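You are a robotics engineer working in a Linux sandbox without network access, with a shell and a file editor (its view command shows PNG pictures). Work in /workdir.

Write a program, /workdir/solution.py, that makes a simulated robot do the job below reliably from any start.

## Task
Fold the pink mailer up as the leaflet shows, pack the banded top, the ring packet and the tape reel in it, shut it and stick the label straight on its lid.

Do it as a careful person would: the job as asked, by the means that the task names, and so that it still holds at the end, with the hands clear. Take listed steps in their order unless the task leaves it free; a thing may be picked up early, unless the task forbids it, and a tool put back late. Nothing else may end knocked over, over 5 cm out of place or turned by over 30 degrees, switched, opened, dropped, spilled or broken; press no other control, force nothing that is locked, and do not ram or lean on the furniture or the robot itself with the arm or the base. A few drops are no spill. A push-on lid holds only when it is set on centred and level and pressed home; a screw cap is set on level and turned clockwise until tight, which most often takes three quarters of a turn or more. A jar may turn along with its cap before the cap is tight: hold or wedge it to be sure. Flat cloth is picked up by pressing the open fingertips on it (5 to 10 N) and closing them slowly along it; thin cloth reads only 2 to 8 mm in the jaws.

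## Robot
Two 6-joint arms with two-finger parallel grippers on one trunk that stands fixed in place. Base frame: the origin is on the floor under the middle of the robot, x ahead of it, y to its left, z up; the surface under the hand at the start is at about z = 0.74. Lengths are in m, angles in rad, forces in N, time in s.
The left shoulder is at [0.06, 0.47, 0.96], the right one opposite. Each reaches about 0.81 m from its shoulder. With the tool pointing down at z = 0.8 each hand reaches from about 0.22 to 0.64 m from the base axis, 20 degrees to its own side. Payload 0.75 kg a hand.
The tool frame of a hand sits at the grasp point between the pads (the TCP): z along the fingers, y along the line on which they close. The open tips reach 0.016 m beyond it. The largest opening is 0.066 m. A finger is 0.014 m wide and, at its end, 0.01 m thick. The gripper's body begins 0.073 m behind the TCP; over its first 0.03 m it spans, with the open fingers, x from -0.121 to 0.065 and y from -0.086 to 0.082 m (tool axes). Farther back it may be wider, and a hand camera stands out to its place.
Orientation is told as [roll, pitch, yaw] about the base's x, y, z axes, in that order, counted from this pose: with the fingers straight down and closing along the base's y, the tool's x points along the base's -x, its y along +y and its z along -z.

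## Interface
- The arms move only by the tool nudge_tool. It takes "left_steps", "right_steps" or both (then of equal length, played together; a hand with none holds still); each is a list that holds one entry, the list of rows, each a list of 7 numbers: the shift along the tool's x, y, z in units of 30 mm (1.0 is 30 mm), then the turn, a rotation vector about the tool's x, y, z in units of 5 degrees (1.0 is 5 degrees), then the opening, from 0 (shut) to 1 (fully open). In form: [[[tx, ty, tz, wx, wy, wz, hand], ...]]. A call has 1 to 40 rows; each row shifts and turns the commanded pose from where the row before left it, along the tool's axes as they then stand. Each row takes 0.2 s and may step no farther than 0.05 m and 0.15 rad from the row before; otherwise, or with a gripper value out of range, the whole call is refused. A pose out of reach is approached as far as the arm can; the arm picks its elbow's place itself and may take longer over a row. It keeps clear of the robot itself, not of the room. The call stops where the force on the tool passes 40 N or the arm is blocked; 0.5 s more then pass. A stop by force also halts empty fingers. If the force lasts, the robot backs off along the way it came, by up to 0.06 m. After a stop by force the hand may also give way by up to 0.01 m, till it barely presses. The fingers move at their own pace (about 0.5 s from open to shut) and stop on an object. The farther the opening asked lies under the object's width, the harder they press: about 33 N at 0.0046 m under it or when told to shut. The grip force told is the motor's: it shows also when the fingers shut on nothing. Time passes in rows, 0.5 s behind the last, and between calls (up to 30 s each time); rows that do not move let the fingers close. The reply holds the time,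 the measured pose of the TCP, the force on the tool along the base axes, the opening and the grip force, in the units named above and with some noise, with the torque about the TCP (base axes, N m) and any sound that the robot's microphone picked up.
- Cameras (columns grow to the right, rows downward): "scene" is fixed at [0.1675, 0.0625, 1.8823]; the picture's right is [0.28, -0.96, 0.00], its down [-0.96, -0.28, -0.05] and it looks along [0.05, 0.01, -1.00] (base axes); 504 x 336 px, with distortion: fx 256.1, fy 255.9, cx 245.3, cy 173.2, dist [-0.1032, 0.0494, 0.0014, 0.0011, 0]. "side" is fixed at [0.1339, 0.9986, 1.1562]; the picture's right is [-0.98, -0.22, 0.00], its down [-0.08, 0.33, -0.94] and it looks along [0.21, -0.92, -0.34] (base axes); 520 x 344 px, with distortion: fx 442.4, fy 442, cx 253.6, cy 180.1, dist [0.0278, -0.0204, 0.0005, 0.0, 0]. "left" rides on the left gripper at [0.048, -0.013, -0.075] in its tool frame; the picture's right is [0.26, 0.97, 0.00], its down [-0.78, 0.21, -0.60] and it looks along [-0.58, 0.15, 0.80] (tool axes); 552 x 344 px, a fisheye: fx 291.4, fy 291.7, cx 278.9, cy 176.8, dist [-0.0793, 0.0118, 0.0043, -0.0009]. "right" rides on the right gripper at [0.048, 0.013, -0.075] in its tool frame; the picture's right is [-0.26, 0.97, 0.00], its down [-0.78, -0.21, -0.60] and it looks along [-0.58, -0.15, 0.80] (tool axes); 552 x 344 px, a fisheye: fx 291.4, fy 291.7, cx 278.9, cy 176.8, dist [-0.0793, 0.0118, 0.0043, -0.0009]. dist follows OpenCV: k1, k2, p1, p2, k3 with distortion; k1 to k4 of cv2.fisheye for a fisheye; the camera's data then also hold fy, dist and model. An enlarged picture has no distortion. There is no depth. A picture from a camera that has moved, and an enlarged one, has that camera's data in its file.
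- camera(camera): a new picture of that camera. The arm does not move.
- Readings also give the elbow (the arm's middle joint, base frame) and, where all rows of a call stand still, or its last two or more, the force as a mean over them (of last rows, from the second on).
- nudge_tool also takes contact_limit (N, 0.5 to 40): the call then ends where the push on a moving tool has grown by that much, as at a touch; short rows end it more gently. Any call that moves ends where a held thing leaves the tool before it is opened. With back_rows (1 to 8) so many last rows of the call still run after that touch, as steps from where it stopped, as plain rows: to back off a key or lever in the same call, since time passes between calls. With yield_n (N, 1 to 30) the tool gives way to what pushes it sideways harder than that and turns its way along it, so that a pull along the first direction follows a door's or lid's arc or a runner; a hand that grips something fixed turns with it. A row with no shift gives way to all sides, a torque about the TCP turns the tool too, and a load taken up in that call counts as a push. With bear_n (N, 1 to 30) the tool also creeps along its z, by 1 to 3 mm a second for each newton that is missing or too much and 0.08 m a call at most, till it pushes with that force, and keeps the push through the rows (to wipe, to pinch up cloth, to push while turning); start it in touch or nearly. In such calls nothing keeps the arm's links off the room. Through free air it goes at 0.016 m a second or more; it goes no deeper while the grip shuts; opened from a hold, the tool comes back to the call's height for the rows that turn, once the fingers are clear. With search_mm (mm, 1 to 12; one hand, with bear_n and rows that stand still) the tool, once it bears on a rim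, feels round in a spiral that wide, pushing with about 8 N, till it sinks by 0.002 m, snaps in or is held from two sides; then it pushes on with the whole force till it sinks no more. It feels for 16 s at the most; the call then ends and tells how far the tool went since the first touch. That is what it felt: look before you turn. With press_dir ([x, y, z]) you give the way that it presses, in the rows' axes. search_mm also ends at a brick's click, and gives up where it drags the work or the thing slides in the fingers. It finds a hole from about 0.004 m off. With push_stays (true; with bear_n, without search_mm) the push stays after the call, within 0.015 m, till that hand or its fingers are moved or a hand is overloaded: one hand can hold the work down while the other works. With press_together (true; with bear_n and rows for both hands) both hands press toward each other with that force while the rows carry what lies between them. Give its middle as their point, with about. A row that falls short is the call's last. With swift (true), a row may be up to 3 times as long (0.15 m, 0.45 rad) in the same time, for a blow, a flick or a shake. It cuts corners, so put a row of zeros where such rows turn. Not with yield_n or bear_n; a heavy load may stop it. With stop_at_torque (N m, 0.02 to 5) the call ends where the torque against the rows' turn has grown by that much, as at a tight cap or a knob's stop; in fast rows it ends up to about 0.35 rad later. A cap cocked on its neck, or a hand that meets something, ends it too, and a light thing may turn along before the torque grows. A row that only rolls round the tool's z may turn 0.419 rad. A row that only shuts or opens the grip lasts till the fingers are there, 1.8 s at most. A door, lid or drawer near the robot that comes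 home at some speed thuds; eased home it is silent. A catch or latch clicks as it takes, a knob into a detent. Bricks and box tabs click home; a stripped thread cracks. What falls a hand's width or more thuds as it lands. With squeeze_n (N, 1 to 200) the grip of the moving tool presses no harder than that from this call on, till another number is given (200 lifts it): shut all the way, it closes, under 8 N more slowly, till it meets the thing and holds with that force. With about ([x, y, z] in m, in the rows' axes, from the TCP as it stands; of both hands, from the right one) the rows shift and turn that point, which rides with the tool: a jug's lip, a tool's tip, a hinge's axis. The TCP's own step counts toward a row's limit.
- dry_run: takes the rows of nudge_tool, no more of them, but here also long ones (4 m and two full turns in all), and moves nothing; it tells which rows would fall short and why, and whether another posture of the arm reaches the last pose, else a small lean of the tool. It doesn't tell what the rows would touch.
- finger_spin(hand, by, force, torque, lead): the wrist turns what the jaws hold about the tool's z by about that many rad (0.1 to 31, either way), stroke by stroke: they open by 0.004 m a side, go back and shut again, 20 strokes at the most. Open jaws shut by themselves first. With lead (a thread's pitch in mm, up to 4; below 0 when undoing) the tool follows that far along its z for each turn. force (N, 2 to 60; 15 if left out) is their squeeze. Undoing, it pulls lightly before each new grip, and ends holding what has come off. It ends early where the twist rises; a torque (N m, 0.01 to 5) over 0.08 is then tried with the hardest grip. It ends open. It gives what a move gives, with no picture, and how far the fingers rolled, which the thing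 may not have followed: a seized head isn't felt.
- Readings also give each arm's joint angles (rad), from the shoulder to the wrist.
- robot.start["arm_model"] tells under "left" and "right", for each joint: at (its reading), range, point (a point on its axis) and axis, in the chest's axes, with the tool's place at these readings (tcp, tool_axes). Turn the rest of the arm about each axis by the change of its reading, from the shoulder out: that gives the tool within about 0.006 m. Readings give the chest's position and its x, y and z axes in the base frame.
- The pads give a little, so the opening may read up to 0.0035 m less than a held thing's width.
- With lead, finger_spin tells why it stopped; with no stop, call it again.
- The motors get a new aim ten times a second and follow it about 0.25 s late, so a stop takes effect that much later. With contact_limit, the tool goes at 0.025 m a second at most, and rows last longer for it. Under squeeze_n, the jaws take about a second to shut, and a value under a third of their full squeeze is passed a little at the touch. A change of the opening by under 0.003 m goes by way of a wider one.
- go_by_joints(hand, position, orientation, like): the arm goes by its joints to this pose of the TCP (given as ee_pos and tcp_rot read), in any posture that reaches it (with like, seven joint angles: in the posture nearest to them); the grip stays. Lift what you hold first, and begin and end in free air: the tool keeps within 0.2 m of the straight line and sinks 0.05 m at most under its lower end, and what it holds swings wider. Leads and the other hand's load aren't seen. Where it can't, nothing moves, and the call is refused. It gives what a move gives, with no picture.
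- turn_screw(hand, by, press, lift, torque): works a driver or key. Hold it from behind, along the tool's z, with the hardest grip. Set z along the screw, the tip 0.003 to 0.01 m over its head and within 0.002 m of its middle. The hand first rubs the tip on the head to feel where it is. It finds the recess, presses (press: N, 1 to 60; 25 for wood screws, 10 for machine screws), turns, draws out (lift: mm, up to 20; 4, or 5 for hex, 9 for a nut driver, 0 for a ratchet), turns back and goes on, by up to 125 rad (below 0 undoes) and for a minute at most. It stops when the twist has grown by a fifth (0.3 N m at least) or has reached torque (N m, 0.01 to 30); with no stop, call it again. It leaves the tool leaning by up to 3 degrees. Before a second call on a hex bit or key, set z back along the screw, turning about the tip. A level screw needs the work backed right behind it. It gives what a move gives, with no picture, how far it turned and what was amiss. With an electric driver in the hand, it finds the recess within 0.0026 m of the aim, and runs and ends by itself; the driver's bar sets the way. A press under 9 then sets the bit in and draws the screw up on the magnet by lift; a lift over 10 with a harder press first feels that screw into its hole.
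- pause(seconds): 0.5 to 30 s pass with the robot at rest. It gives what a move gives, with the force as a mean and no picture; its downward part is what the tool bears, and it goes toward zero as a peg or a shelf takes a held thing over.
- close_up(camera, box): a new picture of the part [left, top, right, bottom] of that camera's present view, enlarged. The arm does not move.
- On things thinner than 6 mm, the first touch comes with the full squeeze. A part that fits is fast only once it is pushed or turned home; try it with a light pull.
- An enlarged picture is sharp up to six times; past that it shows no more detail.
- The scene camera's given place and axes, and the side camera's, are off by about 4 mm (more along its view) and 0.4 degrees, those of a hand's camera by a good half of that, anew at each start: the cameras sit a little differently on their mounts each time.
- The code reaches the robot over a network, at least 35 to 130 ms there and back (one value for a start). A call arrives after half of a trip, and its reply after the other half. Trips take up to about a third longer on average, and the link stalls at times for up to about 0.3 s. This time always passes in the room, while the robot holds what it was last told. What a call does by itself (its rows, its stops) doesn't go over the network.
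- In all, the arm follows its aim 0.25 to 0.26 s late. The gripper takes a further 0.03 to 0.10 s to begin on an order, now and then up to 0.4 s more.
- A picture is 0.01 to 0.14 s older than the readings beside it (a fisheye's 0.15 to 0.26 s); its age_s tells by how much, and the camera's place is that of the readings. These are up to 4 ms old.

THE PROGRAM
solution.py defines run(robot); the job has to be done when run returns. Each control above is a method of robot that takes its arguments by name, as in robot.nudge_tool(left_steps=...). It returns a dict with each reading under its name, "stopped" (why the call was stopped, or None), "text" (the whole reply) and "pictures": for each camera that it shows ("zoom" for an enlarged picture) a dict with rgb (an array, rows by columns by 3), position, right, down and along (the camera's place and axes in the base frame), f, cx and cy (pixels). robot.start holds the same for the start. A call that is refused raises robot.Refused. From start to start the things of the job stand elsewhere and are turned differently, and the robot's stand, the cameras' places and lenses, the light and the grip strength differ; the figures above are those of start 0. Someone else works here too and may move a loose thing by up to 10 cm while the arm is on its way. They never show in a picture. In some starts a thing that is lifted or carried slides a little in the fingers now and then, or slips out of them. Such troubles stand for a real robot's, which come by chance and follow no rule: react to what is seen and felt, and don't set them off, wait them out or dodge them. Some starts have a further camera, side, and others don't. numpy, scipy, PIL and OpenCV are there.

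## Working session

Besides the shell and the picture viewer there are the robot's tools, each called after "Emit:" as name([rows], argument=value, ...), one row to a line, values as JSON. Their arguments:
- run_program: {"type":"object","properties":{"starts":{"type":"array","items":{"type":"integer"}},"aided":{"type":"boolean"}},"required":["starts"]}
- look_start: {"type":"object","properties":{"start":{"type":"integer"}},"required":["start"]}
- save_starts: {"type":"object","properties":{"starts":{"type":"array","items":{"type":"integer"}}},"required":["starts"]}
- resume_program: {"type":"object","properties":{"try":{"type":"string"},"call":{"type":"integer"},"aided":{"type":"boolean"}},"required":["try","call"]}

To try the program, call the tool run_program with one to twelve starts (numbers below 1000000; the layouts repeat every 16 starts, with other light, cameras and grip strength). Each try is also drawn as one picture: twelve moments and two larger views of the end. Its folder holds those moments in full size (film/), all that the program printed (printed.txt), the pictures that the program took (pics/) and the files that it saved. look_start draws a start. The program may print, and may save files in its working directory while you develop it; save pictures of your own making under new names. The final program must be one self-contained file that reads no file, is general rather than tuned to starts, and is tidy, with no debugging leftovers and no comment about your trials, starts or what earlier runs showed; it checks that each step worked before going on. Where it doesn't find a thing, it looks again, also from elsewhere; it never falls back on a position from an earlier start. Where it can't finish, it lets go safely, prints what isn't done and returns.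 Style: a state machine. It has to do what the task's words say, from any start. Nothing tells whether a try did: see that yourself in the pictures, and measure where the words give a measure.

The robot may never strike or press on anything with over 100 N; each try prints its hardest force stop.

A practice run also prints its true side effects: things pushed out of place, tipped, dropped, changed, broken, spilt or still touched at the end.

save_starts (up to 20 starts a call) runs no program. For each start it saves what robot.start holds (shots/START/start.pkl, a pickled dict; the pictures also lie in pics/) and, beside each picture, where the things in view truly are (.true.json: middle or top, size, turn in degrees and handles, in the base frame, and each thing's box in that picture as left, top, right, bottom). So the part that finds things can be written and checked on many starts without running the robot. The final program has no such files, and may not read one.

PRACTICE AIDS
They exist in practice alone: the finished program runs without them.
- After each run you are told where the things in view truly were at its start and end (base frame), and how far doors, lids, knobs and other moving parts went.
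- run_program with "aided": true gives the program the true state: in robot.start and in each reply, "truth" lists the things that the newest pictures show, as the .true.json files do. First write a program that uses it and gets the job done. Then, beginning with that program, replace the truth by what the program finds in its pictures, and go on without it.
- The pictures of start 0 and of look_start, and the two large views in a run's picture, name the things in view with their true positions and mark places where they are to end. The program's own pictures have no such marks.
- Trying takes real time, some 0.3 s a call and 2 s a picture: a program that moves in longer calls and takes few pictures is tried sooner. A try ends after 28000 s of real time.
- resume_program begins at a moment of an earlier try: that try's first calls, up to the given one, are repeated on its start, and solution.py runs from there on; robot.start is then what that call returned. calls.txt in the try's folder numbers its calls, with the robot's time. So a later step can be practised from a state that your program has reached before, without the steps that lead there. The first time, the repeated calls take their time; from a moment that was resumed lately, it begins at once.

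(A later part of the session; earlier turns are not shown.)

```bash
cd /workdir && cat src/d_job.py
```

```text
# ---------------------------------------------------------------- the state machine

TRIES = 4
FOLDING_X, ERECTING_X, STATION_X, STATION_Y = 0.415, 0.385, 0.355, 0.03
# While one hand works on a side wall, the other holds the flat flap or the finished wall opposite.
OPPOSITE = {"left": "flap", "right": "side"}
# After trouble a state is entered again, except for these, which start over from an earlier one.
START_OVER = {("lift_walls",): ("square_up",), ("shut",): ("crease_lid",), ("press_home",): ("shut",),
              **{("roll_side", h): ("erect_walls", h, OPPOSITE[h], 84, ("roll_side", h)) for h in HANDS}}
WALLS = {"back": (55, 100), "front": (55, 100)}
OPEN_LID = {"lid": (-6, 75), "tuck": (0, 80)}
ANY_LID = {"lid": (-6, 102), "tuck": (0, 115)}


class Job(Work):
    """Each state does one step, checks it, and gives the state that follows, with that state's arguments."""

    def __init__(self, robot):
        super().__init__(robot)
        self.goals = dict.fromkeys(["fold the mailer up", *("pack the " + name for name in GOODS), "shut the lid",
                                    "stick the label on", "get the label straight"], False)
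        self.least_x = self.feeder = self.line = None

    def run(self):
        state, troubles = ("survey",), Counter()
        while state:
            try:
                state = self.enter(*state)
            except (Trouble, ValueError) as trouble:
                self.let_go()
                troubles[state] += 1
                if troubles[state] == TRIES:
                    print("Stopped: %s." % trouble)
                    break
                state = START_OVER.get(state, state)
        undone = [goal for goal, reached in self.goals.items() if not reached]
        print("Not done: %s." % "; ".join(undone) if undone else "The mailer is packed, shut and labelled.")

    def enter(self, name, *arguments):
        return getattr(self, name)(*arguments)

    # -- getting ready

    def survey(self):
        """Find the blank, and use it as the target by which arms and cameras are calibrated."""
        self.hands_off()
        self.limber()
        self.place, above = self.search_blank()
        views = [found for hand in HANDS for found in self.blank_views(hand)]
        again = self.search_blank()[0]
        require(np.abs((again.x - self.place.x) / [0.003, 0.003, 0.02]).max() < 1, "the blank has moved")
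        self.place = calibrate_arms(self.body, self.place, views)
        calibrate_scene(self.body, self.place, above)
        return ("make_room",)

    def make_room(self):
        """Choose the line on which the blank fits between the feeder and the board, and clear goods off it."""
        label = self.search_label()
        self.feeder = label.at(corners((-60, -20), (60, 100), 0))[:, 1].max()
        self.least_x = max(0.30, label.x[0] - 0.01)
        self.park("right")
        for _ in range(len(GOODS) + 1):
            view, low, high = next(self.table_views())
            plan = Plan(view, low, high, TABLE + BOARD, 0.003)
            self.line = np.clip(board_edge(plan) - 0.275, self.feeder + 0.25, max(0, self.feeder + 0.28))
            spots = {name: find_good(view, name, low, high, TABLE + 0.014) for name in GOODS}
            spots = {name: spot for name, spot in spots.items() if spot is not None}
            near = [name for name, spot in spots.items() if footprint(name, spot)[:, 1].min() < self.line + 0.268]
            if not near:
                return ("square_up",)
            self.move_aside(near[0], spots, plan, self.line + 0.29)
        raise Trouble("the goods could not be moved out of the mailer's way")

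    def square_up(self):
        """Lay the blank square to the robot, with its lid beyond the feeder."""
        self.hands_off()
        goal = Place(self.least_x, self.line, 0)
        for _ in range(6):
            self.look()
            if self.folds.get("back", 0) > 15:
                return ("fold_back",)
            if np.abs((goal.x - self.place.x) / [0.008, 0.012, 0.05]).max() < 1:
                return ("lift_walls",)
            self.shove(goal)
        raise Trouble("the mailer could not be squared up")

    # -- folding

    def lift_walls(self):
        """Get both long walls off the table."""
        self.hold("right", "floor")
        if self.folds.get("back", 0) <= 15:
            self.pinch_flap("left")
            self.unpin()
            self.loose = {"back": (0, 100)}
            self.tip_blank()
            self.break_creases()
            self.park("right")
            self.unpin()
            self.pin("left", "flap")
            self.look()
        require(self.folds["back"] > 15, "the back wall did not rise")
        return ("fold_back",)

    def fold_back(self):
        """Fold the back wall far over, so that it springs back no farther than upright."""
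        self.hold("left", "flap")
        for least in (81, 78, 70):
            self.drag(Place(max(0.37, self.least_x), self.line, 0))
            self.overfold_back(150)
            self.hold("left", "flap")
            if self.folds["back"] > least:
                return ("fold_front",)
        raise Trouble("the back wall does not stand")

    def fold_front(self):
        self.hold("left", "flap")
        self.drag(Place(FOLDING_X, self.line, 0))
        self.overfold_front(150)
        self.loose["front"] = (0, 100)
        self.hold("left", "flap")
        require(self.folds["front"] > 60, "the front wall does not stand")
        self.loose = dict(WALLS)
        return "fold_ears", "right"

    def fold_ears(self, hand):
        self.hold(other(hand), "flap")
        self.drag(Place(FOLDING_X, self.line, 0))
        for wall in WALLS:
            self.push_ear(hand, wall)
        self.spread_ears(hand)
        return ("fold_ears", "left") if hand == "right" else ("erect_walls", "left", "flap", 84, ("raise_side", "left"))

    def erect_walls(self, hand, spot, upright, then):
        """Bring both long walls to an angle, or as near to it as they will stay."""
        self.hold(other(hand), spot)
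        if spot == "flap":
            self.drag(Place(ERECTING_X, self.line, 0))
        self.loose.pop("front", None)
        for slack in (0, 2, 10):
            self.look_aside(hand, WALLS)
            leaning = [wall for wall in WALLS if self.folds[wall] < upright - slack]
            if not leaning:
                return then
            for wall in leaning:
                self.erect(hand, wall)
        raise Trouble("the long walls do not stay upright")

    def raise_side(self, hand):
        outer = hand + " outer"
        self.hold(other(hand), OPPOSITE[hand])
        self.loose[outer] = (0, 70)
        if self.folds.get(outer, 0) < 30:
            self.pinch_flap(hand)
            self.stand_flap(hand)
            self.hold(other(hand), OPPOSITE[hand])
        require(self.folds[outer] > 30, "the %s side wall did not rise" % hand)
        return "erect_walls", hand, OPPOSITE[hand], 83, ("roll_side", hand)

    def roll_side(self, hand):
        """Roll a side wall over the ears till its tab clicks."""
        clicks, outer = self.body.clicks, hand + " outer"
        self.loose[outer] = (15, 92)
        self.roll_flap(hand)
        require(self.body.clicks > clicks, "the tab of the %s side wall did not click" % hand)
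        del self.loose[outer]
        self.folds.update({outer: 90, hand + " top": 82, hand + " inner": 98})
        if hand == "left":
            return "shift", max(STATION_Y, self.feeder + 0.315), ("raise_side", "right")
        y = max(STATION_Y, self.feeder + 0.27)
        return "shift", y, ("erect_walls", "right", "side", 79, ("shift", y, ("pack", 0)))

    def shift(self, y, then):
        """Bring the mailer to where the hands have room beside it."""
        goal = Place(STATION_X, y, 0)
        for _ in range(3):
            self.hands_off()
            self.look()
            if np.abs((goal.x - self.place.x) / [0.015, 0.018, 0.1]).max() < 1:
                return then
            self.carry("left", goal)
        raise Trouble("the mailer did not slide along")

    # -- packing

    def pack(self, index):
        self.goals["fold the mailer up"] = True
        name = list(GOODS)[index]
        self.hands_off()
        self.look()
        spot = self.search_good(name)
        if (np.abs(self.place.local(vec(*spot[:2], TABLE))[:2]) > (70, 45)).any():
            self.lay_in(name, spot)
        self.goals["pack the " + name] = True
        return ("pack", index + 1) if index + 1 < len(GOODS) else ("fold_tuck",)

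    # -- shutting

    def fold_tuck(self):
        self.hold("left", "side")
        self.look_aside("right", {**WALLS, **OPEN_LID})
        self.roll_tuck("right")
        self.look_aside("right", {**WALLS, **OPEN_LID})
        require(self.folds["tuck"] > 35, "the tuck flap is not folded")
        return self.next_wing()

    def next_wing(self):
        for hand in ("right", "left"):
            if self.folds.get(hand + " wing", 0) < 70:
                return "fold_wing", hand
        return ("crease_lid",)

    def fold_wing(self, hand):
        """Fold a wing of the lid in, and check it from the other side, where it shows against the table."""
        wing = hand + " wing"
        self.hold(other(hand), "side")
        self.look_aside(hand, {**WALLS, **OPEN_LID})
        self.pinch_wing(hand)
        self.hands_off()
        self.look()
        self.folds[wing] = 0
        self.look_aside(other(hand), {wing: (0, 100), **WALLS, **OPEN_LID})
        require(self.folds[wing] >= 70, "the %s wing of the lid is not folded" % hand)
        return self.next_wing()

    def look_at_lid(self):
        self.hands_off()
        self.look(ANY_LID, 0.4)
        self.look_aside("left", {**WALLS, **ANY_LID})

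    def crease_lid(self):
        """Bend the lid's crease once, so that the lid follows a light touch afterwards."""
        self.hands_off()
        self.look()
        self.look_aside("left", {**WALLS, **ANY_LID})
        if self.lid_gap() > 70:
            self.park("left")
            self.bend_lid("left")
        return ("shut",)

    def shut(self, upright=76):
        self.look_at_lid()
        if not self.tucked():
            require(self.lid_gap() < 75, "the lid's crease is not bent")
            if self.folds["front"] < upright:
                return "erect_walls", "left", "side", 79, ("shut", 0)
            self.park("left")
            self.tuck_in("left")
        return ("press_home",)

    def tucked(self):
        return self.lid_gap() < 20 or self.lid_gap() < 44 and self.folds["tuck"] > 85

    def press_home(self):
        """See that the lid is right down, and press it if it is not."""
        self.goals["shut the lid"] = False
        self.look_at_lid()
        require(self.tucked(), "the tuck flap is not behind the front wall")
        for _ in range(2):
            if self.lid_gap() > 7:
                self.press_lid("left")
                self.look_at_lid()
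        self.goals["shut the lid"] = self.lid_gap() < 12
        return None if self.goals["stick the label on"] else ("stick_label",)

    # -- the label

    def stick_label(self):
        self.hands_off()
        self.look()
        self.peel(self.search_label())
        self.lay_label()
        return ("smooth_label",)

    def smooth_label(self):
        self.hands_off()
        self.look(least=0.3)
        goal = self.label_goal()
        self.dab(goal + [*self.see_label(goal, vec(0, 0))[:2], 0])
        self.hands_off()
        self.look(least=0.3)
        askew = abs(self.see_label(self.label_goal(), vec(0, 0))[2])
        self.goals.update({"stick the label on": True, "get the label straight": askew < np.radians(6)})
        return ("press_home",)


def run(robot):
    Job(robot).run()
```

```bash
cd /workdir && ls runs/114_start139/pics | tail -80 | grep png | tr '\n' ' '; echo; tail -150 runs/114_start139/calls.txt | cut -c1-170; cat mont.py | head -40
```

```text
333_right.png 338_zoom.png 339_zoom.png 342_zoom.png 345_left.png 350_left.png 358_left.png 361_zoom.png 364_zoom.png 367_left.png 370_left.png 379_left.png 382_zoom.png 384_zoom.png 388_left.png 391_left.png 401_left.png 404_zoom.png 409_zoom.png 413_right.png 425_right.png 427_zoom.png 430_right.png 443_zoom.png 446_left.png 451_zoom.png 456_zoom.png 459_right.png 469_zoom.png 472_left.png 477_zoom.png 484_zoom.png 487_right.png 498_zoom.png 501_left.png 507_zoom.png 511_zoom.png 514_right.png 523_zoom.png 526_left.png 
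328 725.9 s nudge_tool
329 726.7 s nudge_tool
330 727.5 s nudge_tool
331 730.1 s nudge_tool
332 734.0 s nudge_tool
333 734.1 s camera
334 737.1 s nudge_tool
335 739.6 s go_by_joints
336 739.7 s close_up
337 742.4 s go_by_joints
338 742.5 s close_up
339 745.4 s go_by_joints
340 745.5 s dry_run
341 745.6 s camera
342 748.1 s nudge_tool
343 749.2 s nudge_tool
344 749.3 s camera
345 750.8 s nudge_tool
346 752.8 s nudge_tool
347 755.3 s nudge_tool
348 760.2 s nudge_tool
349 761.1 s nudge_tool
350 761.9 s nudge_tool
351 762.7 s nudge_tool
352 765.1 s nudge_tool
353 768.5 s nudge_tool
354 768.6 s camera
355 771.5 s nudge_tool
356 774.1 s go_by_joints
357 774.2 s close_up
358 776.8 s go_by_joints
359 778.8 s nudge_tool
360 779.6 s nudge_tool
361 781.6 s nudge_tool
362 781.8 s close_up
363 784.2 s go_by_joints
364 785.4 s nudge_tool
365 785.5 s camera
366 790.0 s go_by_joints
367 792.2 s nudge_tool
368 793.0 s nudge_tool
369 797.2 s nudge_tool
370 803.0 s nudge_tool
371 809.4 s nudge_tool
372 813.7 s go_by_joints
373 815.7 s go_by_joints
374 816.6 s go_by_joints
375 817.8 s nudge_tool
376 817.9 s camera
377 821.0 s go_by_joints
378 821.1 s close_up
379 823.6 s go_by_joints
380 824.8 s nudge_tool
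381 824.9 s camera
382 829.5 s go_by_joints
383 832.2 s nudge_tool
384 833.0 s nudge_tool
385 833.8 s nudge_tool
386 834.6 s nudge_tool
387 842.1 s nudge_tool
388 845.1 s nudge_tool
389 848.6 s go_by_joints
390 850.1 s nudge_tool
391 852.5 s nudge_tool
392 854.5 s go_by_joints
393 854.6 s close_up
394 857.3 s go_by_joints
395 858.5 s nudge_tool
396 858.6 s camera
397 861.2 s nudge_tool
398 863.6 s nudge_tool
399 865.0 s nudge_tool
400 867.0 s go_by_joints
401 867.0 s close_up
402 869.7 s go_by_joints
403 871.8 s nudge_tool
404 873.8 s nudge_tool
405 873.9 s close_up
406 876.3 s go_by_joints
407 878.0 s nudge_tool
408 878.0 s camera
409 882.9 s go_by_joints
410 885.6 s nudge_tool
411 886.4 s nudge_tool
412 893.9 s nudge_tool
413 896.9 s nudge_tool
414 900.4 s go_by_joints
415 901.9 s nudge_tool
416 904.3 s nudge_tool
417 906.3 s go_by_joints
418 906.4 s close_up
419 909.2 s go_by_joints
420 910.4 s nudge_tool
421 910.5 s camera
422 913.3 s nudge_tool
423 915.8 s nudge_tool
424 917.2 s nudge_tool
425 919.1 s go_by_joints
426 919.2 s close_up
427 921.9 s go_by_joints
428 924.0 s nudge_tool
429 924.8 s nudge_tool
430 925.6 s nudge_tool
431 927.6 s nudge_tool
432 927.7 s close_up
433 930.3 s go_by_joints
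434 931.5 s nudge_tool
435 931.6 s camera
436 935.9 s go_by_joints
437 938.5 s nudge_tool
438 939.4 s nudge_tool
439 940.2 s nudge_tool
440 947.6 s nudge_tool
441 950.7 s nudge_tool
442 954.2 s go_by_joints
443 955.6 s nudge_tool
444 958.0 s nudge_tool
445 960.0 s go_by_joints
446 960.1 s close_up
447 962.9 s go_by_joints
448 964.3 s nudge_tool
449 964.4 s camera
450 967.5 s nudge_tool
451 969.9 s nudge_tool
452 971.3 s nudge_tool
453 973.3 s go_by_joints
454 973.4 s close_up
455 976.1 s go_by_joints
456 978.1 s nudge_tool
457 980.1 s nudge_tool
458 980.2 s close_up
459 982.8 s go_by_joints
460 984.1 s nudge_tool
461 984.2 s camera
462 988.8 s go_by_joints
463 991.4 s nudge_tool
464 998.9 s nudge_tool
465 1002.0 s nudge_tool
466 1005.5 s go_by_joints
467 1006.9 s nudge_tool
468 1009.3 s nudge_tool
469 1011.3 s go_by_joints
470 1011.4 s close_up
471 1014.2 s go_by_joints
472 1015.5 s nudge_tool
473 1015.5 s camera
474 1018.5 s nudge_tool
475 1020.9 s nudge_tool
476 1022.3 s nudge_tool
477 1024.3 s go_by_joints
import cv2,numpy as np,sys,os
def mont(files,out,cols=3,scale=1.0):
    L=[cv2.imread(f) if isinstance(f,str) else f for f in files]
    L=[cv2.resize(l,None,fx=scale,fy=scale,interpolation=cv2.INTER_CUBIC if scale>1 else cv2.INTER_AREA) for l in L]
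    for l,f in zip(L,files):
        if isinstance(f,str):
            cv2.putText(l,os.path.basename(f)[:-4],(3,14),0,0.5,(0,0,0),3);cv2.putText(l,os.path.basename(f)[:-4],(3,14),0,0.5,(0,255,255),1)
    rows=[]
    W=max(l.shape[1] for l in L)
    for i in range(0,len(L),cols):
        r=L[i:i+cols]; H=max(l.shape[0] for l in r)
        o=np.zeros((H,W*cols,3),np.uint8)
        for j,l in enumerate(r): o[:l.shape[0],j*W:j*W+l.shape[1]]=l
        rows.append(o)
    cv2.imwrite(out,np.vstack(rows))
if __name__=='__main__':
    mont(sys.argv[3:],'/workdir/v/a.png',int(sys.argv[1]),float(sys.argv[2]))
```

```bash
cd /workdir && P=runs/114_start139/pics; python3 mont.py 3 0.9 $P/413_right.png $P/425_right.png $P/430_right.png $P/446_left.png $P/459_right.png $P/472_left.png $P/487_right.png $P/501_left.png $P/514_right.png $P/526_left.png $P/443_zoom.png $P/523_zoom.png
```

```text
(no output)
```

View /workdir/v/a.png

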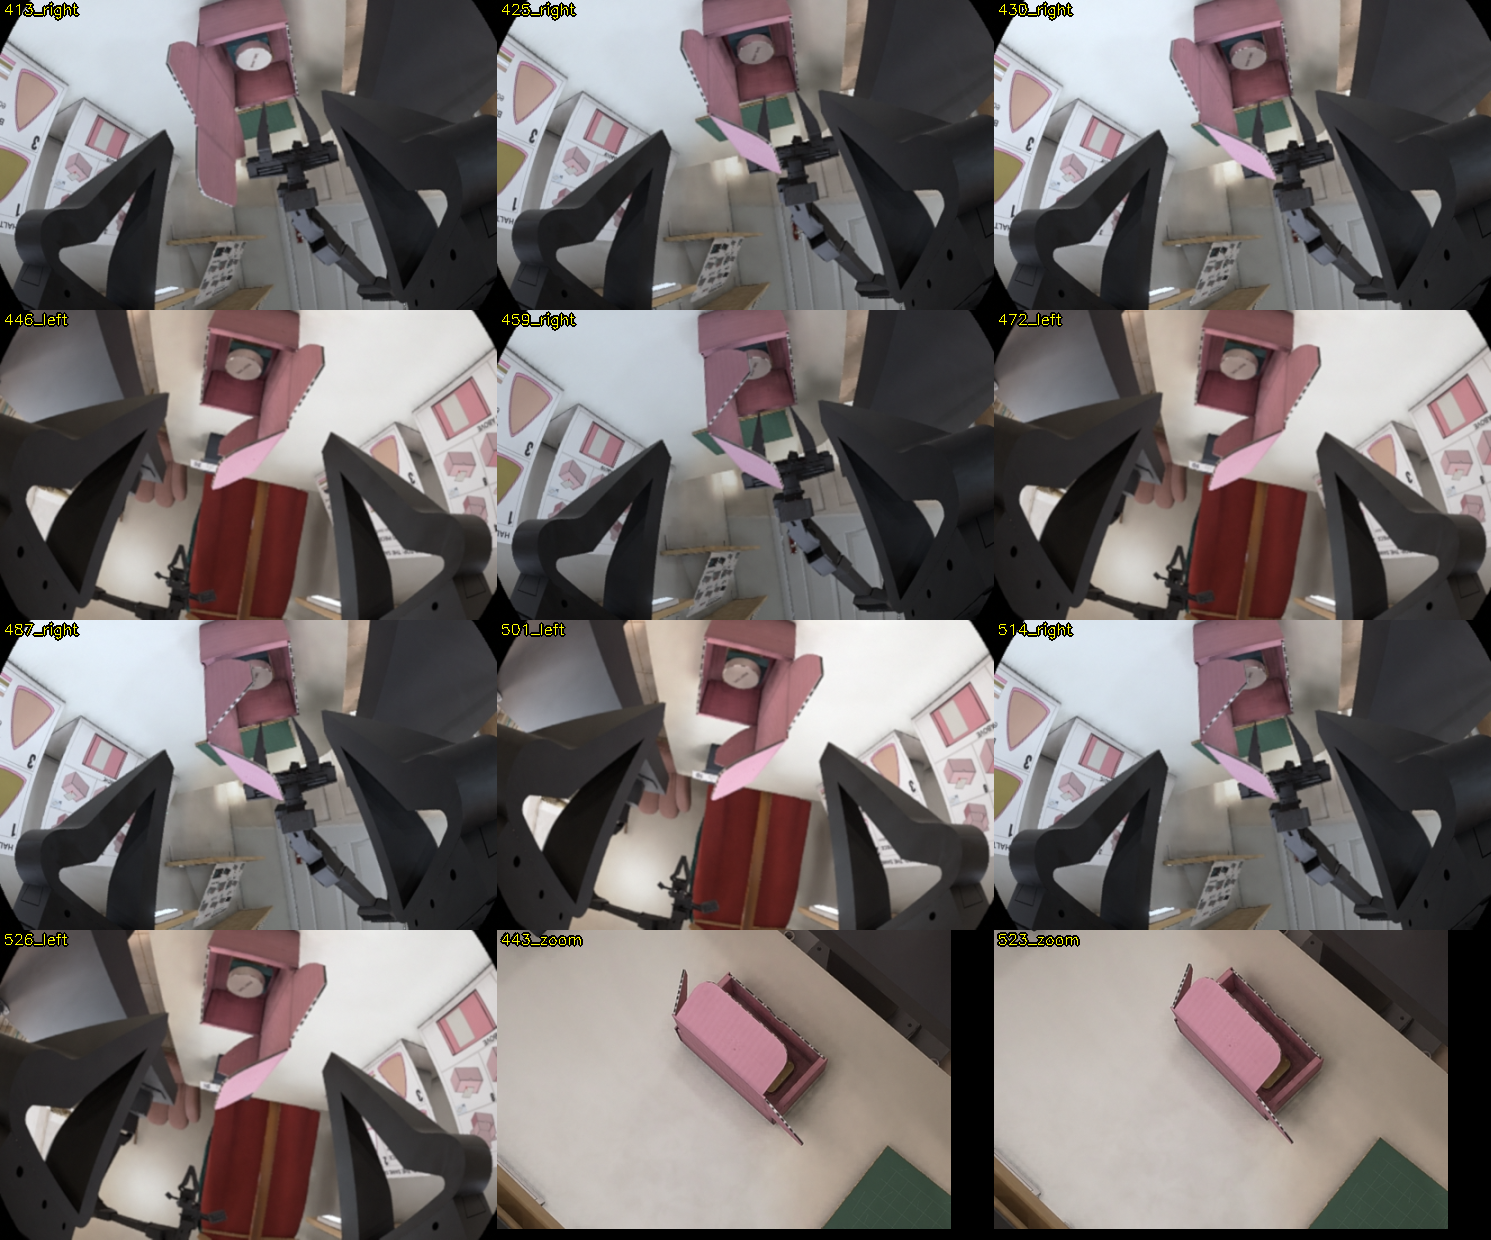

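```bash
cd /workdir && cat dev.py; cat tr.sh tk.sh; cat lk.py; ls runs | tail -30
```

```text
# development harness: loads src/*.py into one module and hooks notes, traces, checkpoints and snapshots in from outside
import sys,types,glob,pickle,os,json,traceback,time
def load():
    m=types.ModuleType('job'); sys.modules['job']=m
    for f in sorted(glob.glob('/workdir/src/*.py')): exec(compile(open(f).read(),f,'exec'),m.__dict__)
    return m
J=load(); globals().update({k:v for k,v in J.__dict__.items() if not k.startswith('__') and k!='run'})
np.set_printoptions(precision=3,suppress=True,linewidth=200)
G=types.SimpleNamespace(job=None,sn=0,snaps=(),stop=None,has_side=True,notes=None,side=None)
def note(*a): print(*a,file=G.notes or sys.stdout)
def short(n): return n.replace('pink mailer ','').replace(' wall top',' top').replace(' wall','').replace('tuck flap','tuck').replace('lid wing','wing')
def abbr(n): return {'lid':'Lid','tuck':'Tk'}.get(n) or ''.join(w[0] for w in n.split()).upper()
def true_folds(T): return {short(n):t['now'] for n,t in T.items() if 'now' in t}
def ints(x): return '('+','.join(str(int(round(v))) for v in x)+')'
def truth_text(job,since=1):
    r=job.body.robot; T=r.truth
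    s=' '.join('%s%d'%(abbr(short(n)),round(t['now'])) for n,t in sorted(T.items()) if t['n']>r.n-since and 'now' in t and abs(t['now'])>2.5)
    m=T.get('pink mailer')
    if m and m['n']>r.n-since and job.place is not None: s+=' | box%s y%.1f t%s'%(ints(job.place.local(m['centre'])),m['yaw']+90-np.degrees(job.place.x[2]),m['tilt'])
    return s
def hands_text(job):
    if job.place is None: return ''
    return ' '.join('%s%s e%s F%s w%.0f'%(h[0].upper(),ints(job.place.local(a.pose()[0])),ints(job.body.error(h)@job.place.R/MM),ints(a.load@job.place.R),a.width/MM) for h,a in job.arms.items() if a.pose()[0][2]<1.0)
def caller():
    return '<'.join([f.name for f in traceback.extract_stack() if f.filename.endswith(('c_work.py','d_job.py')) and f.name not in('go','go2','fly','run','enter','<genexpr>','<listcomp>')][::-1][:2])
class Counted:
    def __init__(s,robot,n=0): s._r=robot; s.n=n; s.start=robot.start; s.Refused=robot.Refused; s.truth={}; s.last=robot.start
    def __getattr__(s,k):
        f=getattr(s._r,k)
        def g(**a):
            s.n+=1
            try: r=f(**a)
            except s.Refused as e: note('  [%d] REFUSED'%s.n,k,str(e)[:150]); raise
            for t in r.get('truth',[]):
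                o=s.truth.get(t['name']); s.truth[t['name']]=dict(t,n=s.n)
                if o and 'mailer' not in t['name'] and np.linalg.norm(np.subtract(o['centre'],t['centre']))>0.012 and not G.job.carried and not any(w in caller() for w in('pick','peel','lay_')): note('  [%d] MOVED'%s.n,t['name'],o['centre'],o['n'],t['centre'],t['yaw'],t['tilt'])
            for l in r['text'].split('\n'):
                if 'heard' in l or 'fall short' in l or 'out of reach' in l: note('  [%d] %s %s'%(s.n,caller(),l[:200]))
            rows=max([len(a[k][0]) for k in('left_steps','right_steps') if k in a] or [0])
            if k=='nudge_tool' and not r['stopped'] and r['time_s']-s.last['time_s']<0.2*rows+0.3: note('  [%d] SHORT'%s.n,rows)
            if r['stopped']: note('  [%d] STOP'%s.n,caller(),r['stopped'][:160])
            if 'left_joint angles' in r: s.last=r
            return r
        return g
def after(cls,name,fn):
    old=getattr(cls,name)
    def new(*a,**k):
        r=old(*a,**k); fn(r,*a,**k); return r
    setattr(cls,name,new)
def trace(r,body,name,**a):
    job=G.job; n=body.robot.n
    if name in('nudge_tool','go_by_joints','pause'):
        other_things=' '.join('%s%s y%d t%d'%(k.split()[-1],ints(job.place.local(t['centre'])),round(t['yaw']),round(t['tilt'])) for k,t in body.robot.truth.items() if t['n']==n and k in(*GOODS,'label') and job.place is not None and any(w in caller() for w in('pick','lay_','peel','dab','aside')))
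        with open('trace.txt','a') as o: o.write('%d t%.0f %s%s: %s | %s %s\n'%(n,r['time_s'],'>'*(name=='go_by_joints'),caller(),hands_text(job),truth_text(job),other_things))
        if name=='nudge_tool' and any(w==caller().split('<')[0] for w in G.snaps): snap(job,caller().split('<')[0])
def snap(job,tag,cams=('side',),centre=(0,20,70),half=150):
    b=job.body; G.sn+=1
    if job.place is None: return
    for c in [c for c in cams if c!='side' or G.has_side] or ['scene']:
        if c=='side':
            if G.side is None: G.side=b.picture('side')
            v=G.side; P=job.place.at(centre); q=v.project(P); h=half*MM*v.data['f']/np.linalg.norm(P-v.t)
            v=b.picture('side',[max(0,q[0]-1.5*h),max(0,q[1]-h),min(519,q[0]+1.5*h),min(343,q[1]+h)])
        elif c=='scene': v=b.from_above(job.place.at(np.array(centre)+np.array([[1,1,0],[-1,1,0],[1,-1,0],[-1,-1,0]])*half*0.8))
        else: v=b.picture(c)
        cv2.imwrite(f's{b.robot.n:03d}_{tag}_{c}.png',v.rgb[:,:,::-1])
def dump(tag,view,*rest):
    job=G.job; r=job.body.robot
    pickle.dump((dict(view.data,rgb=view.rgb),view.R,view.t,view.camera,[h for hand,a in job.arms.items() if hand!=view.camera for h in a.hulls()],{k:t for k,t in r.truth.items()},r.n,*rest),open(f'v{r.n:03d}_{tag}.pkl','wb'))
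def undump(f):
    d,R,t,cam,hulls,T,n,*rest=pickle.load(open(f,'rb')); v=View(d); v.R,v.t,v.camera=R,t,cam; v.hide(hulls); return (v,T,n,*rest)
def measured(r,view,place,folds,spans):
    job=G.job; tf=true_folds(job.body.robot.truth); dump('look' if view.camera=='scene' else 'aside',view,place.x,folds,spans)
    note('  [%d] %s'%(job.body.robot.n,'look' if view.camera=='scene' else 'ASIDE'),ints((r[0].x-place.x)*[1000,1000,57.3]),'%.2f'%r[2],' '.join('%s%d'%(abbr(k),round(r[1].get(k,-99))) for k in spans),'||',truth_text(types.SimpleNamespace(body=job.body,place=r[0])))
def hook():
    after(Body,'call',trace); after(J,'measure_mailer',measured)
    after(J,'fit_label',lambda r,view,place,centre,slope:(dump('label',view,place.x,centre,slope),note('  label fit',None if r is None else r*[1,1,57.3])))
    after(J,'find_good',lambda r,view,name,*a,**k:note('  find',name,view.camera,r,G.job.body.robot.truth.get(name,{}).get('centre')) if r is None or view.camera!='scene' else None)
    after(J,'calibrate_arms',lambda r,body,place,views:note('  calibrated',len(views),r.x))
    after(Work,'lift_edge',lambda r,s,hand,low:note('  edge',hand,low,r) if not r else None)
    after(Job,'make_room',lambda r,s:note('  least_x %.3f feeder %.3f line %.3f'%(s.least_x,s.feeder,s.line)))
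    after(Body,'picture',lambda r,b,cam,box=None:dump('in',r,G.job.place.x,G.job.folds) if caller().startswith('lay_in') else dump('pick',r,G.job.place.x,G.job.folds) if caller().startswith('pick') else None)
    enter=Job.enter
    def entered(job,*state):
        r=job.body.robot; job.body.robot=None
        pickle.dump((r.n,r.last['time_s'],r.last['left_joint angles']+r.last['right_joint angles'],state,job),open('ck%03d_%s.pkl'%(r.n,state[0]),'wb')); job.body.robot=r
        note('== [%d] t%.0f'%(r.n,r.last['time_s']),*[s for s in state if not isinstance(s,tuple)])
        if G.stop and G.stop(state): return None
        try: return enter(job,*state)
        except Exception as e:
            note('  [%d] TROUBLE'%r.n,repr(e)[:200],caller_of(e)); note('     ',hands_text(job),'|',truth_text(job,3)); snap(job,'trouble',('scene','side'),half=230)
            if not isinstance(e,Trouble): note(traceback.format_exc()[-600:])
            raise
    Job.enter=entered
def caller_of(e): return '<'.join(['%s:%d'%(f.name,f.lineno) for f in traceback.extract_tb(e.__traceback__) if f.filename.endswith(('c_work.py','d_job.py')) and f.name not in('go','fly','enter')][::-1][:3])
def restore(robot):
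    best=[]
    for f in sorted(glob.glob('/workdir/runs/*/ck[0-9]*.pkl'),key=os.path.getmtime,reverse=True)[:3000]:
        if os.path.dirname(f)==os.getcwd() or os.path.basename(os.path.dirname(f)).split('_')[1]!=os.getcwd().split('_')[-1] and 'start' in os.getcwd(): continue
        try: n,t,q,state,job=pickle.load(open(f,'rb'))
        except Exception: continue
        d=np.abs(np.array(q)-(robot.start['left_joint angles']+robot.start['right_joint angles'])).max()
        if abs(t-robot.start["time_s"])<(60 if G.match else 5) and d<(0.3 if G.match else 0.03) and (G.match is None or G.match in f): best.append((round(abs(t-robot.start['time_s'])+100*d,2),f,n,state,job))
    if not best: raise Exception('no checkpoint at %s'%robot.start['time_s'])
    _,f,n,state,job=min(best,key=lambda b:b[:2]); job.body.robot=Counted(robot,n); note('restored',f,os.getcwd()); return job,state
def begin(robot,snaps=(),stop=None,match=None):
    G.notes=open('notes.txt','w',buffering=1); G.snaps,G.stop,G.match=snaps,stop,match; hook()
    if robot.start['time_s']>1:
        job,state=restore(robot); G.has_side=getattr(job,'has_side',True)
    else:
        job,state=Job(Counted(robot)),None; job.has_side=G.has_side='side' in robot.start['pictures']
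    G.job=job; return job,state
def whole(robot,first=None,**k):
    job,state=begin(robot,**k)
    if first or state: Job.survey=lambda self:first or state
    job.run(); snap(job,'end',('scene','side'),centre=(0,0,70),half=110); note('END undone:',[g for g,r in job.goals.items() if not r],'t%.0f'%job.body.robot.last['time_s'],truth_text(job,2))
    T=job.body.robot.truth
    if 'label' in T and 'pink mailer lid' in T:
        a=np.radians(T['pink mailer']['yaw']); note('    label-lid',ints(rot_z(a).T@(np.array(T['label']['centre'])-T['pink mailer lid']['centre'])*1000),'yaw %.1f'%(T['label']['yaw']-np.degrees(a)),'tilt',T['label']['tilt'],T['label'].get('foot_top_z'))
def overlay(v,place,folds,scale=1):
    im=cv2.resize(v.rgb[:,:,::-1].copy(),None,fx=scale,fy=scale,interpolation=cv2.INTER_CUBIC)
    for q in v.project(rim_points(place,folds,v.t)):
        if abs(q).max()<3000: cv2.circle(im,tuple(np.round((q+0.5)*scale-0.5).astype(int).tolist()),1 if scale>1 else 0,(0,255,0),-1)
    return im
#!/bin/bash
# troubles of a batch
for d in runs/$1*; do echo "#### $d"; grep -A1 "TROUBLE" $d/notes.txt | grep -v "^--" | cut -c1-${2:-200} | sed "s/Trouble(//; s/the readings are from after the stop.*measured one//" | awk -v full=${3:-1} '/TROUBLE/{k=$0; sub(/\[[0-9]+\]/,"",k); show=(c[k]++<full); if(show) print; else printf "%s again; ",$1; next} show{print}'; grep -h "MOVED\|REFUSED\|thud\|crack\|label-lid\|END" $d/notes.txt | cut -c1-170 | awk '/REFUSED/{r++; if(r>2) next} {print}'; done
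#!/bin/bash
# usage: tk.sh dir from to
grep -E "look_aside<(shut|press_home)|tuck_in|steer|press_lid|^[0-9]+ t[0-9]+ shut" $1/trace.txt | grep -v " >" | awk -v a=${2:-0} -v b=${3:-9999} '$1>=a && $1<=b' | sed -E 's/(LBE|LFE|RBE|RFE|LI|LO|LT|RI|RO|RT)[0-9]+ //g; s/tuck_in<shut//; s/steer<tuck_in/s/; s/steer<shut/s/; s/ top\(.*//; s/ t[0-9]+ / /; s/ w0 / /g; s/look_aside<(shut|press_home): L.*w66/LOOK/' | cut -c1-190
# re-run looks from dumps:  lk.py run:n ...
from dev import *
ims=[]
for a in sys.argv[1:]:
    r,n=a.split(':'); f=glob.glob(f'runs/{r}*/v{int(n):03d}_*.pkl')[0]
    v,T,n,px,folds,spans=undump(f); p,fo,fit=measure_mailer(v,Place(*px),folds,spans)
    print(a,ints((p.x-px)*[1000,1000,57.3]),round(fit,2),{k:round(fo.get(k,-99)) for k in spans},'true box',ints(p.local(T['pink mailer']['centre'])))
    im=overlay(v,p,fo); ev=np.dstack([(v.evidence*100+128).astype(np.uint8)]*3); ev[v.blocked>0]=(255,128,0)
    h=420; ims.append(np.vstack([cv2.resize(x,(int(x.shape[1]*h/x.shape[0]),h),interpolation=cv2.INTER_AREA) for x in (im,ev)]))
cv2.imwrite('v/a.png',np.hstack(ims))
112_start114
112_start115
112_start116
112_start117
112_start118
112_start119
113_start120
113_start121
113_start122
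113_start123
113_start124
113_start125
113_start126
113_start127
113_start128
113_start129
113_start130
113_start131
114_start132
114_start133
114_start134
114_start135
114_start136
114_start137
114_start138
114_start139
114_start140
114_start141
114_start142
114_start143
```

```bash
cd /workdir && cat src/b_move.py
```

```text
# ---------------------------------------------------------------- moving and looking

# Postures, as joint angles to stay near.
PLAIN = vec(1, 0.5, 1.5, 0, 1, 0)
CAMERA_AHEAD = vec(1, 0.5, 1.5, 0, 1, -2.5)
SIDE_ON = vec(0.5, 0.8, 1.6, -1.6, -0.9, 1.5)


def tool(azimuth, tilt, spin=0):
    """Tool axes in the mailer's frame, for a right hand. The hand leans by `tilt` degrees toward `azimuth`
    (0 is right, -90 the front); with no spin the fingers close level and the camera is underneath."""
    return rot_z(np.radians(azimuth)) @ rot_y(np.radians(tilt)) @ np.diag([1.0, -1, -1]) @ rot_z(np.radians(spin))


def pad_tool(facing, out, side=0, camera=-90):
    """Tool axes with the fingers closing along the azimuth `facing`. The hand leans that way by `out` degrees, and by
    `side` degrees toward its camera, which stands `camera` degrees round from there."""
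    return rot_z(np.radians(facing)) @ rot_y(np.radians(out)) @ tool(camera, side)


def pad_corner(R, grip, outward):
    """From the middle of the hand: the lower corner of the outer finger's pad, with the height of the lowest point."""
    y = R[:, 1] * np.sign(R[:, 1] @ outward)
    corner = 33 * grip * y - 7 * R[:, 0] * np.sign(R[2, 0].round(6))
    return corner + EZ * min(0, 10 * y[2])


def finger_shape(fingers):
    """Points on the edges of the fingers named by 1 and -1 (mm, in the tool's axes, from the inner edge of the end)."""
    z = np.arange(0, 90, 2.0)
    wide, thick = np.minimum(28, 7 + z * 0.32), np.clip(0.45 * z, 10, 26)
    return np.concatenate([np.c_[sx * x, sy * y, -z] for sx in (1, -1) for sy in fingers
                           for x, y in ((wide, 0 * z), (7 + 0 * z, thick), ((wide + 7) / 2, thick / 2))])


def against(R, folds, panels, uv, finger=0, grip=0.0, face=-1):
    """Where the hand is when a finger (0 for both, shut) touches, over `uv`, the outer face of some panels that lie
    in one plane. With face=1 it is the inner face."""
    axes, shift = panel_frames(folds)[panels[0]]
    points = finger_shape([finger] if finger else [1, -1]) @ R.T @ axes + vec(*uv, 0)
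    outlines = [np.array(PANELS[name][3], np.float32) for name in panels]
    over = [any(cv2.pointPolygonTest(o, (u, v), False) >= 0 for o in outlines) for u, v, _ in points]
    height = CARD * (face > 0) - face * (face * points[over, 2]).min()
    return axes @ vec(*uv, height) + shift - R[:, 1] * 33 * grip * finger


class Way:
    """A waypoint of the fingertips in the base frame. What is left out stays as it was."""

    def __init__(self, p=None, R=None, grip=None, force=None, speed=0.08, rows=1):
        self.p, self.R, self.grip, self.force, self.speed, self.rows = p, R, grip, force, speed, rows


class Body:
    """Both arms and the cameras."""

    def __init__(self, robot):
        self.robot = robot
        self.arms = {h: Arm(h, robot.start) for h in HANDS}
        self.scene = View(robot.start["pictures"]["scene"])
        self.scene.camera, self.scene_error = "scene", np.zeros(6)
        self.clicks, self.time = 0, robot.start["time_s"]

    def call(self, name, **arguments):
        try:
            reply = getattr(self.robot, name)(**arguments)
        except self.robot.Refused as refusal:
            raise Refusal(str(refusal))
        self.clicks += len(re.findall(r"heard:.*click", reply["text"]))
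        if "left_joint angles" in reply:
            self.time = reply["time_s"]
            for arm in self.arms.values():
                arm.read(reply)
        return reply

    def halted(self):
        for arm in self.arms.values():
            arm.halted()

    def by_joints(self, hand, p, R, like):
        """Go through free air by the joints. This also ties the commanded pose to a known one."""
        arm = self.arms[hand]
        q = arm.reach(p, R, like)
        command = q - arm.offset - arm.trail(q, 0)
        tcp, axes = arm.chain(command, arm.TO_TCP)[:2]
        reply = self.call("go_by_joints", hand=hand, position=tcp.tolist(), like=np.insert(command, 2, 0).tolist(),
                          orientation=Rotation.from_matrix(axes @ DOWN).as_euler("xyz").tolist())
        if reply["stopped"]:
            self.halted()
            raise Trouble(reply["stopped"])
        arm.command, arm.aim, arm.force, arm.bias, arm.travel = command, arm.q, np.zeros(3), np.zeros(6), np.zeros(6)
        arm.lean = np.clip((q - arm.q) / (arm.trail(q, 0) - arm.trail(q, 1)), -1, 1)

    def jump(self, hand, p, R, like=PLAIN):
        """Go through free air; where there is no direct way, by way of a pose above the goal."""
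        self.arms[hand].reach(p, R, like)
        try:
            self.by_joints(hand, p, R, like)
        except Refusal:
            with suppress(Refusal):
                self.by_joints(hand, vec(0.33, -0.36 * SIGN[hand], 1.05), DOWN, PLAIN)
            with suppress(Refusal):
                self.by_joints(hand, vec(p[0], p[1], max(p[2], 1.0)), R, like)
            self.by_joints(hand, p, R, like)

    def leg(self, arm, state, way):
        """A function giving (p, R, grip, force) part of the way to a waypoint, and how many rows it needs."""
        q, grip0, force0 = state
        p0, R0 = arm.pose(q)
        p1, R1 = p0 if way.p is None else way.p, R0 if way.R is None else way.R
        grip1, force1 = grip0 if way.grip is None else way.grip, force0 if way.force is None else way.force
        twist = turn_of(R0.T @ R1)
        rows = max(way.rows, np.linalg.norm(p1 - p0) / (0.2 * way.speed), np.linalg.norm(twist) / 0.09,
                   np.linalg.norm(force1 - force0) / 4)
        notches = max(1, int(abs(grip1 - grip0) / 0.065))
        return (lambda t: (p0 + (p1 - p0) * t, R0 @ turn(twist * t),
                           grip1 + (grip0 - grip1) * np.floor((1 - t) * notches + 0.49) / notches,
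                           force0 + (force1 - force0) * t)), int(np.ceil(rows - 1e-6))

    def plan(self, ways):
        """Joint angles, grips and forces, row by row, for lists of waypoints that the hands pass together."""
        state = {h: (self.arms[h].aim, self.arms[h].grip, self.arms[h].force) for h in ways}
        steps = {h: [] for h in ways}
        for i in range(max(map(len, ways.values()))):
            legs = {h: self.leg(self.arms[h], state[h], w[i] if i < len(w) else Way()) for h, w in ways.items()}
            n = max(rows for _, rows in legs.values())
            for rows in (n, 2 * n, 4 * n):
                paths = {h: self.joint_path(self.arms[h], state[h][0], part, rows) for h, (part, _) in legs.items()}
                if all(paths.values()):
                    break
            else:
                raise Trouble("a hand cannot follow its path")
            for h, path in paths.items():
                steps[h] += path
                state[h] = path[-1]
        return steps

    @staticmethod
    def joint_path(arm, q, part, rows):
        path = []
        for t in np.arange(1, rows + 1) / rows:
            p, R, grip, force = part(t)
            before, q = q, arm.solve(p, R, q)
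            if q is None or np.abs(q - before).max() > 0.2:
                return None
            path.append((q, grip, force))
        return path

    def has_room(self, hand, *ways):
        """Whether a hand can pass these waypoints without meeting the robot itself."""
        arm = copy(self.arms[hand])
        rows = [arm.row_to(arm.reach(way.p, way.R, arm.aim), arm.grip, arm.force) for way in ways]
        return "fall short" not in self.call("dry_run", **{hand + "_steps": [rows]})["text"]

    def play(self, steps, **options):
        """Run rows of joint angles, grips and forces; tells why they were stopped, if they were."""
        rows = {h + "_steps": [[self.arms[h].row_to(*step) for step in path]] for h, path in steps.items()}
        due = self.time + 0.2 * max(map(len, steps.values()))
        try:
            reply = self.call("nudge_tool", **rows, **options)
        except Refusal as refusal:
            return str(refusal)
        pressing = any(self.arms[h].force.any() for h in steps)
        cut_short = "out of reach" in reply["text"] and self.time < due + 0.3
        return reply["stopped"] or cut_short and not pressing and "an arm cannot go on"

    def move(self, ways, free=False, holding=False, **options):
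        """Pass the waypoints. `free` says that the hands end touching nothing, `holding` that they carry a thing."""
        steps, grips = self.plan(ways), {h: self.arms[h].grip for h in ways}
        for h in steps:
            self.arms[h].travel = np.zeros(6)
            if free:
                self.arms[h].bias = np.zeros(6)
        first, stops, length = 0, 0, max(map(len, steps.values()))
        while first < length:
            stopped = self.play({h: path[first:first + 40] for h, path in steps.items()}, **options)
            if not stopped:
                first += 40
                continue
            still = {arm: (arm.aim, arm.force, arm.lean, arm.bias) for h, arm in self.arms.items() if h not in ways}
            self.halted()
            row, stops = re.search(r"in row (\d+)", stopped), stops + 1
            require(row and not holding, stopped)
            first += max(0, int(row.group(1)) - 1)
            # Card that only leant on a finger counts as a held thing too, and fingers that shut on a thin thing give a jolt.
            # In both cases go on, and let the other hand press again.
            pinching = any(steps[h][first][1] < 0.13 < grips[h] for h in ways)
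            require("held thing left" in stopped and stops < 10 or "force" in stopped and pinching and stops < 3, stopped)
            for arm, state in still.items():
                arm.aim, arm.force, arm.lean, arm.bias = state
                steps[arm.hand] = [(arm.aim, arm.grip, arm.force)] * length
            for h, path in steps.items():
                q, grip, force = path[first]
                path[first:first] = [(part, grip, force) for part in np.linspace(self.arms[h].aim, q, 4)[1:3]]
            length += 2
        for h in ways if free else ():
            self.arms[h].learn()

    def error(self, hand):
        """How far the fingertips are from where they were sent."""
        arm = self.arms[hand]
        return arm.pose()[0] - arm.pose(arm.aim)[0]

    def settle(self, *hands, within=1.5 * MM):
        """Work off what friction has left of the last move. Only for hands that touch nothing."""
        for _ in range(3):
            off = [h for h in hands if np.linalg.norm(self.error(h)) > within]
            if not off:
                return
            rows = {}
            for h in off:
                arm = self.arms[h]
                goal, miss = arm.aim, arm.q - arm.aim
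                sliding = (miss * arm.lean < 0) & (np.abs(arm.lean) > 0.9)
                arm.bias += 0.5 * miss * sliding
                arm.aim = goal + miss * (np.abs(miss) > 0.0008)
                rows[h + "_steps"] = [[arm.row_to(goal, arm.grip, arm.force)]]
            self.call("nudge_tool", **rows)

    def picture(self, camera, box=None):
        if box is None:
            view = View(self.call("camera", camera=camera)["pictures"][camera])
        else:
            view = View(self.call("close_up", camera=camera, box=[int(round(x)) for x in box])["pictures"]["zoom"])
        view.camera = camera
        view.reading = self.arms[camera].reading if camera in self.arms else None
        self.correct(view)
        view.hide([hull for hand, arm in self.arms.items() if hand != camera for hull in arm.hulls()])
        return view

    def correct(self, view):
        """Put the camera of a view where it truly was."""
        R, t = view.told
        if view.camera in self.arms:
            arm = self.arms[view.camera]
            view.R, view.t = hand_camera(arm, view, arm.offset, arm.mount)
        elif view.camera == "scene":
            view.R, view.t = turn(self.scene_error[:3]) @ R, t + self.scene_error[3:]

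    def from_above(self, points, margin=0.02):
        """An enlarged scene picture that holds these points."""
        q = self.scene.project(points)
        pad = margin * self.scene.data["f"] / np.linalg.norm(np.mean(points, 0) - self.scene.t)
        h, w = self.scene.light.shape
        low, high = np.maximum(q.min(0) - pad, 0), np.minimum(q.max(0) + pad, [w, h])
        return self.picture("scene", [*low, *high])


def hand_camera(arm, view, offset, mount):
    p0, R0 = arm.pose(view.reading)
    p1, R1 = arm.pose(view.reading + offset)
    return R1 @ turn(mount[:3]) @ R0.T @ view.told[0], p1 + R1 @ (R0.T @ (view.told[1] - p0) + mount[3:])


def find_blank(view):
    """The place of the flat blank, by laying its shape over the pink of a picture in all turns."""
    cell = 0.004
    xs, ys = np.arange(-0.1, 0.85, cell), np.arange(-0.6, 0.6, cell)
    q = view.project(np.stack(np.meshgrid(xs, ys, [TABLE + CARD * MM], indexing="ij"), -1)[:, :, 0])
    score = (view.sample(view.evidence, q) * view.inside(q)).astype(np.float32)
    half = np.array([p for line in BLANK_HALF for p in line])
    shape = np.r_[half, half[::-1] * [-1, 1]]
    best = (-np.inf,)
    for yaw in np.radians(np.arange(-70, 71, 2)):
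        pattern = np.zeros((161, 161), np.float32)
        corners = np.c_[shape, np.zeros(len(shape))] @ rot_z(yaw - np.pi / 2).T * MM / cell + 80
        cv2.fillPoly(pattern, [np.round(corners[:, 1::-1]).astype(np.int32)], 1)
        fit = cv2.filter2D(score, -1, pattern, borderType=cv2.BORDER_CONSTANT) / pattern.sum()
        i, j = np.unravel_index(fit.argmax(), fit.shape)
        best = max(best, (fit[i, j], xs[i], ys[j], yaw))
    return fit_blank(view, Place(*best[1:])) if best[0] > 0.5 else None


def fit_blank(view, place, reaches=(10, 5, 3)):
    P, N = blank_outline()
    for reach in reaches:
        seen, edge, normal = view.match_outline(place.at(P), N @ place.R.T, reach)
        if seen.sum() < 60:
            return None
        fit = least_squares(lambda x: ((view.project(Place(*x).at(P[seen])) - edge) * normal).sum(1), place.x,
                            loss="cauchy", f_scale=reach / 8, x_scale=0.01)
        place = Place(*fit.x)
    return place


def locate_camera(view, place):
    """Move a view's camera to where the flat blank says it is; gives the weight matrix of that pose, or None."""
    P, N = blank_outline()
    P, N = place.at(P), N @ place.R.T
    for reach in (36, 24, 14, 8, 5, 4):
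        seen, edge, normal = view.match_outline(P, N, reach)
        if seen.sum() < 40:
            return None

        def misfit(x):
            q = view.project(P[seen], turn(x[:3]) @ view.R, view.t + x[3:])
            return np.r_[((q - edge) * normal).sum(1), x[:3] * 3, x[3:] * 30]

        fit = least_squares(misfit, np.zeros(6), loss="soft_l1" if reach > 10 else "cauchy", f_scale=reach / 10,
                            x_scale=0.01)
        view.R, view.t = turn(fit.x[:3]) @ view.R, view.t + fit.x[3:]
    if (np.abs(fit.fun[:-6]) < 0.5).sum() < max(90, 0.75 * seen.sum()):
        return None
    spread = np.linalg.inv(fit.jac.T @ fit.jac) * 0.36 + np.diag([0.001 ** 2] * 3 + [0.0003 ** 2] * 3)
    return np.linalg.cholesky(np.linalg.inv(spread)).T


def calibrate_arms(body, place, views):
    """Fit the joints' offsets, the cameras' mounts and the blank's place to located hand pictures."""
    def misfit(x):
        true, out = Place(*(place.x + x[24:])), []
        spin = true.R @ place.R.T
        for view, weight in views:
            own = x[:12] if view.camera == "left" else x[12:24]
            R, t = hand_camera(body.arms[view.camera], view, own[:6], own[6:])
            out += list(weight @ np.r_[turn_of(spin @ view.R @ R.T), true.at(place.local(view.t)) - t])
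        return np.r_[out, x / np.r_[np.tile([0.015, 0.006, 0.008, 0.04, 0.04, 0.04] + [0.003] * 6, 2), [0.01] * 3]]

    while True:
        require(all(sum(view.camera == hand for view, _ in views) > 2 for hand in HANDS), "the hands' cameras did not see the blank")
        fit = least_squares(misfit, np.zeros(27), loss="soft_l1", x_scale=0.01)
        errors = np.sqrt(np.mean(fit.fun[:-27].reshape(-1, 6) ** 2, 1))
        if errors.max() < 2.5:
            break
        views.pop(errors.argmax())
    for arm, own in zip(body.arms.values(), (fit.x[:12], fit.x[12:24])):
        arm.aim = arm.aim + own[:6] - arm.offset
        arm.offset, arm.mount = own[:6], own[6:]
    return Place(*(place.x + fit.x[24:]))


def calibrate_scene(body, place, view):
    """Fit the scene camera's pose to a picture of the blank at a known place."""
    P, N = blank_outline()
    P, N = place.at(P), N @ place.R.T
    for reach in (14, 6, 3):
        seen, edge, normal = view.match_outline(P, N, reach)

        def misfit(x):
            q = view.project(P[seen], turn(x[:3]) @ view.told[0], view.told[1] + x[3:])
            return np.r_[((q - edge) * normal).sum(1), x / 0.005]

        body.scene_error = least_squares(misfit, body.scene_error, loss="soft_l1", f_scale=0.5, x_scale=0.01).x
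        body.correct(view)
    body.correct(body.scene)


def body_clearance(p, R, points):
    """How far (mm) some points are from the gripper's rail, camera and bracket."""
    local = (points - p) @ R / MM
    return min(np.linalg.norm(np.maximum(0, np.maximum(low - local, local - high)), axis=1).min()
               for low, high in Arm.PARTS[:3])


BASE_EDGE = np.array([(x, y, 0.833) for x in (0.10, 0.12, 0.14, 0.16, 0.18) for y in np.arange(-0.7, 0.7, 0.02)])
```

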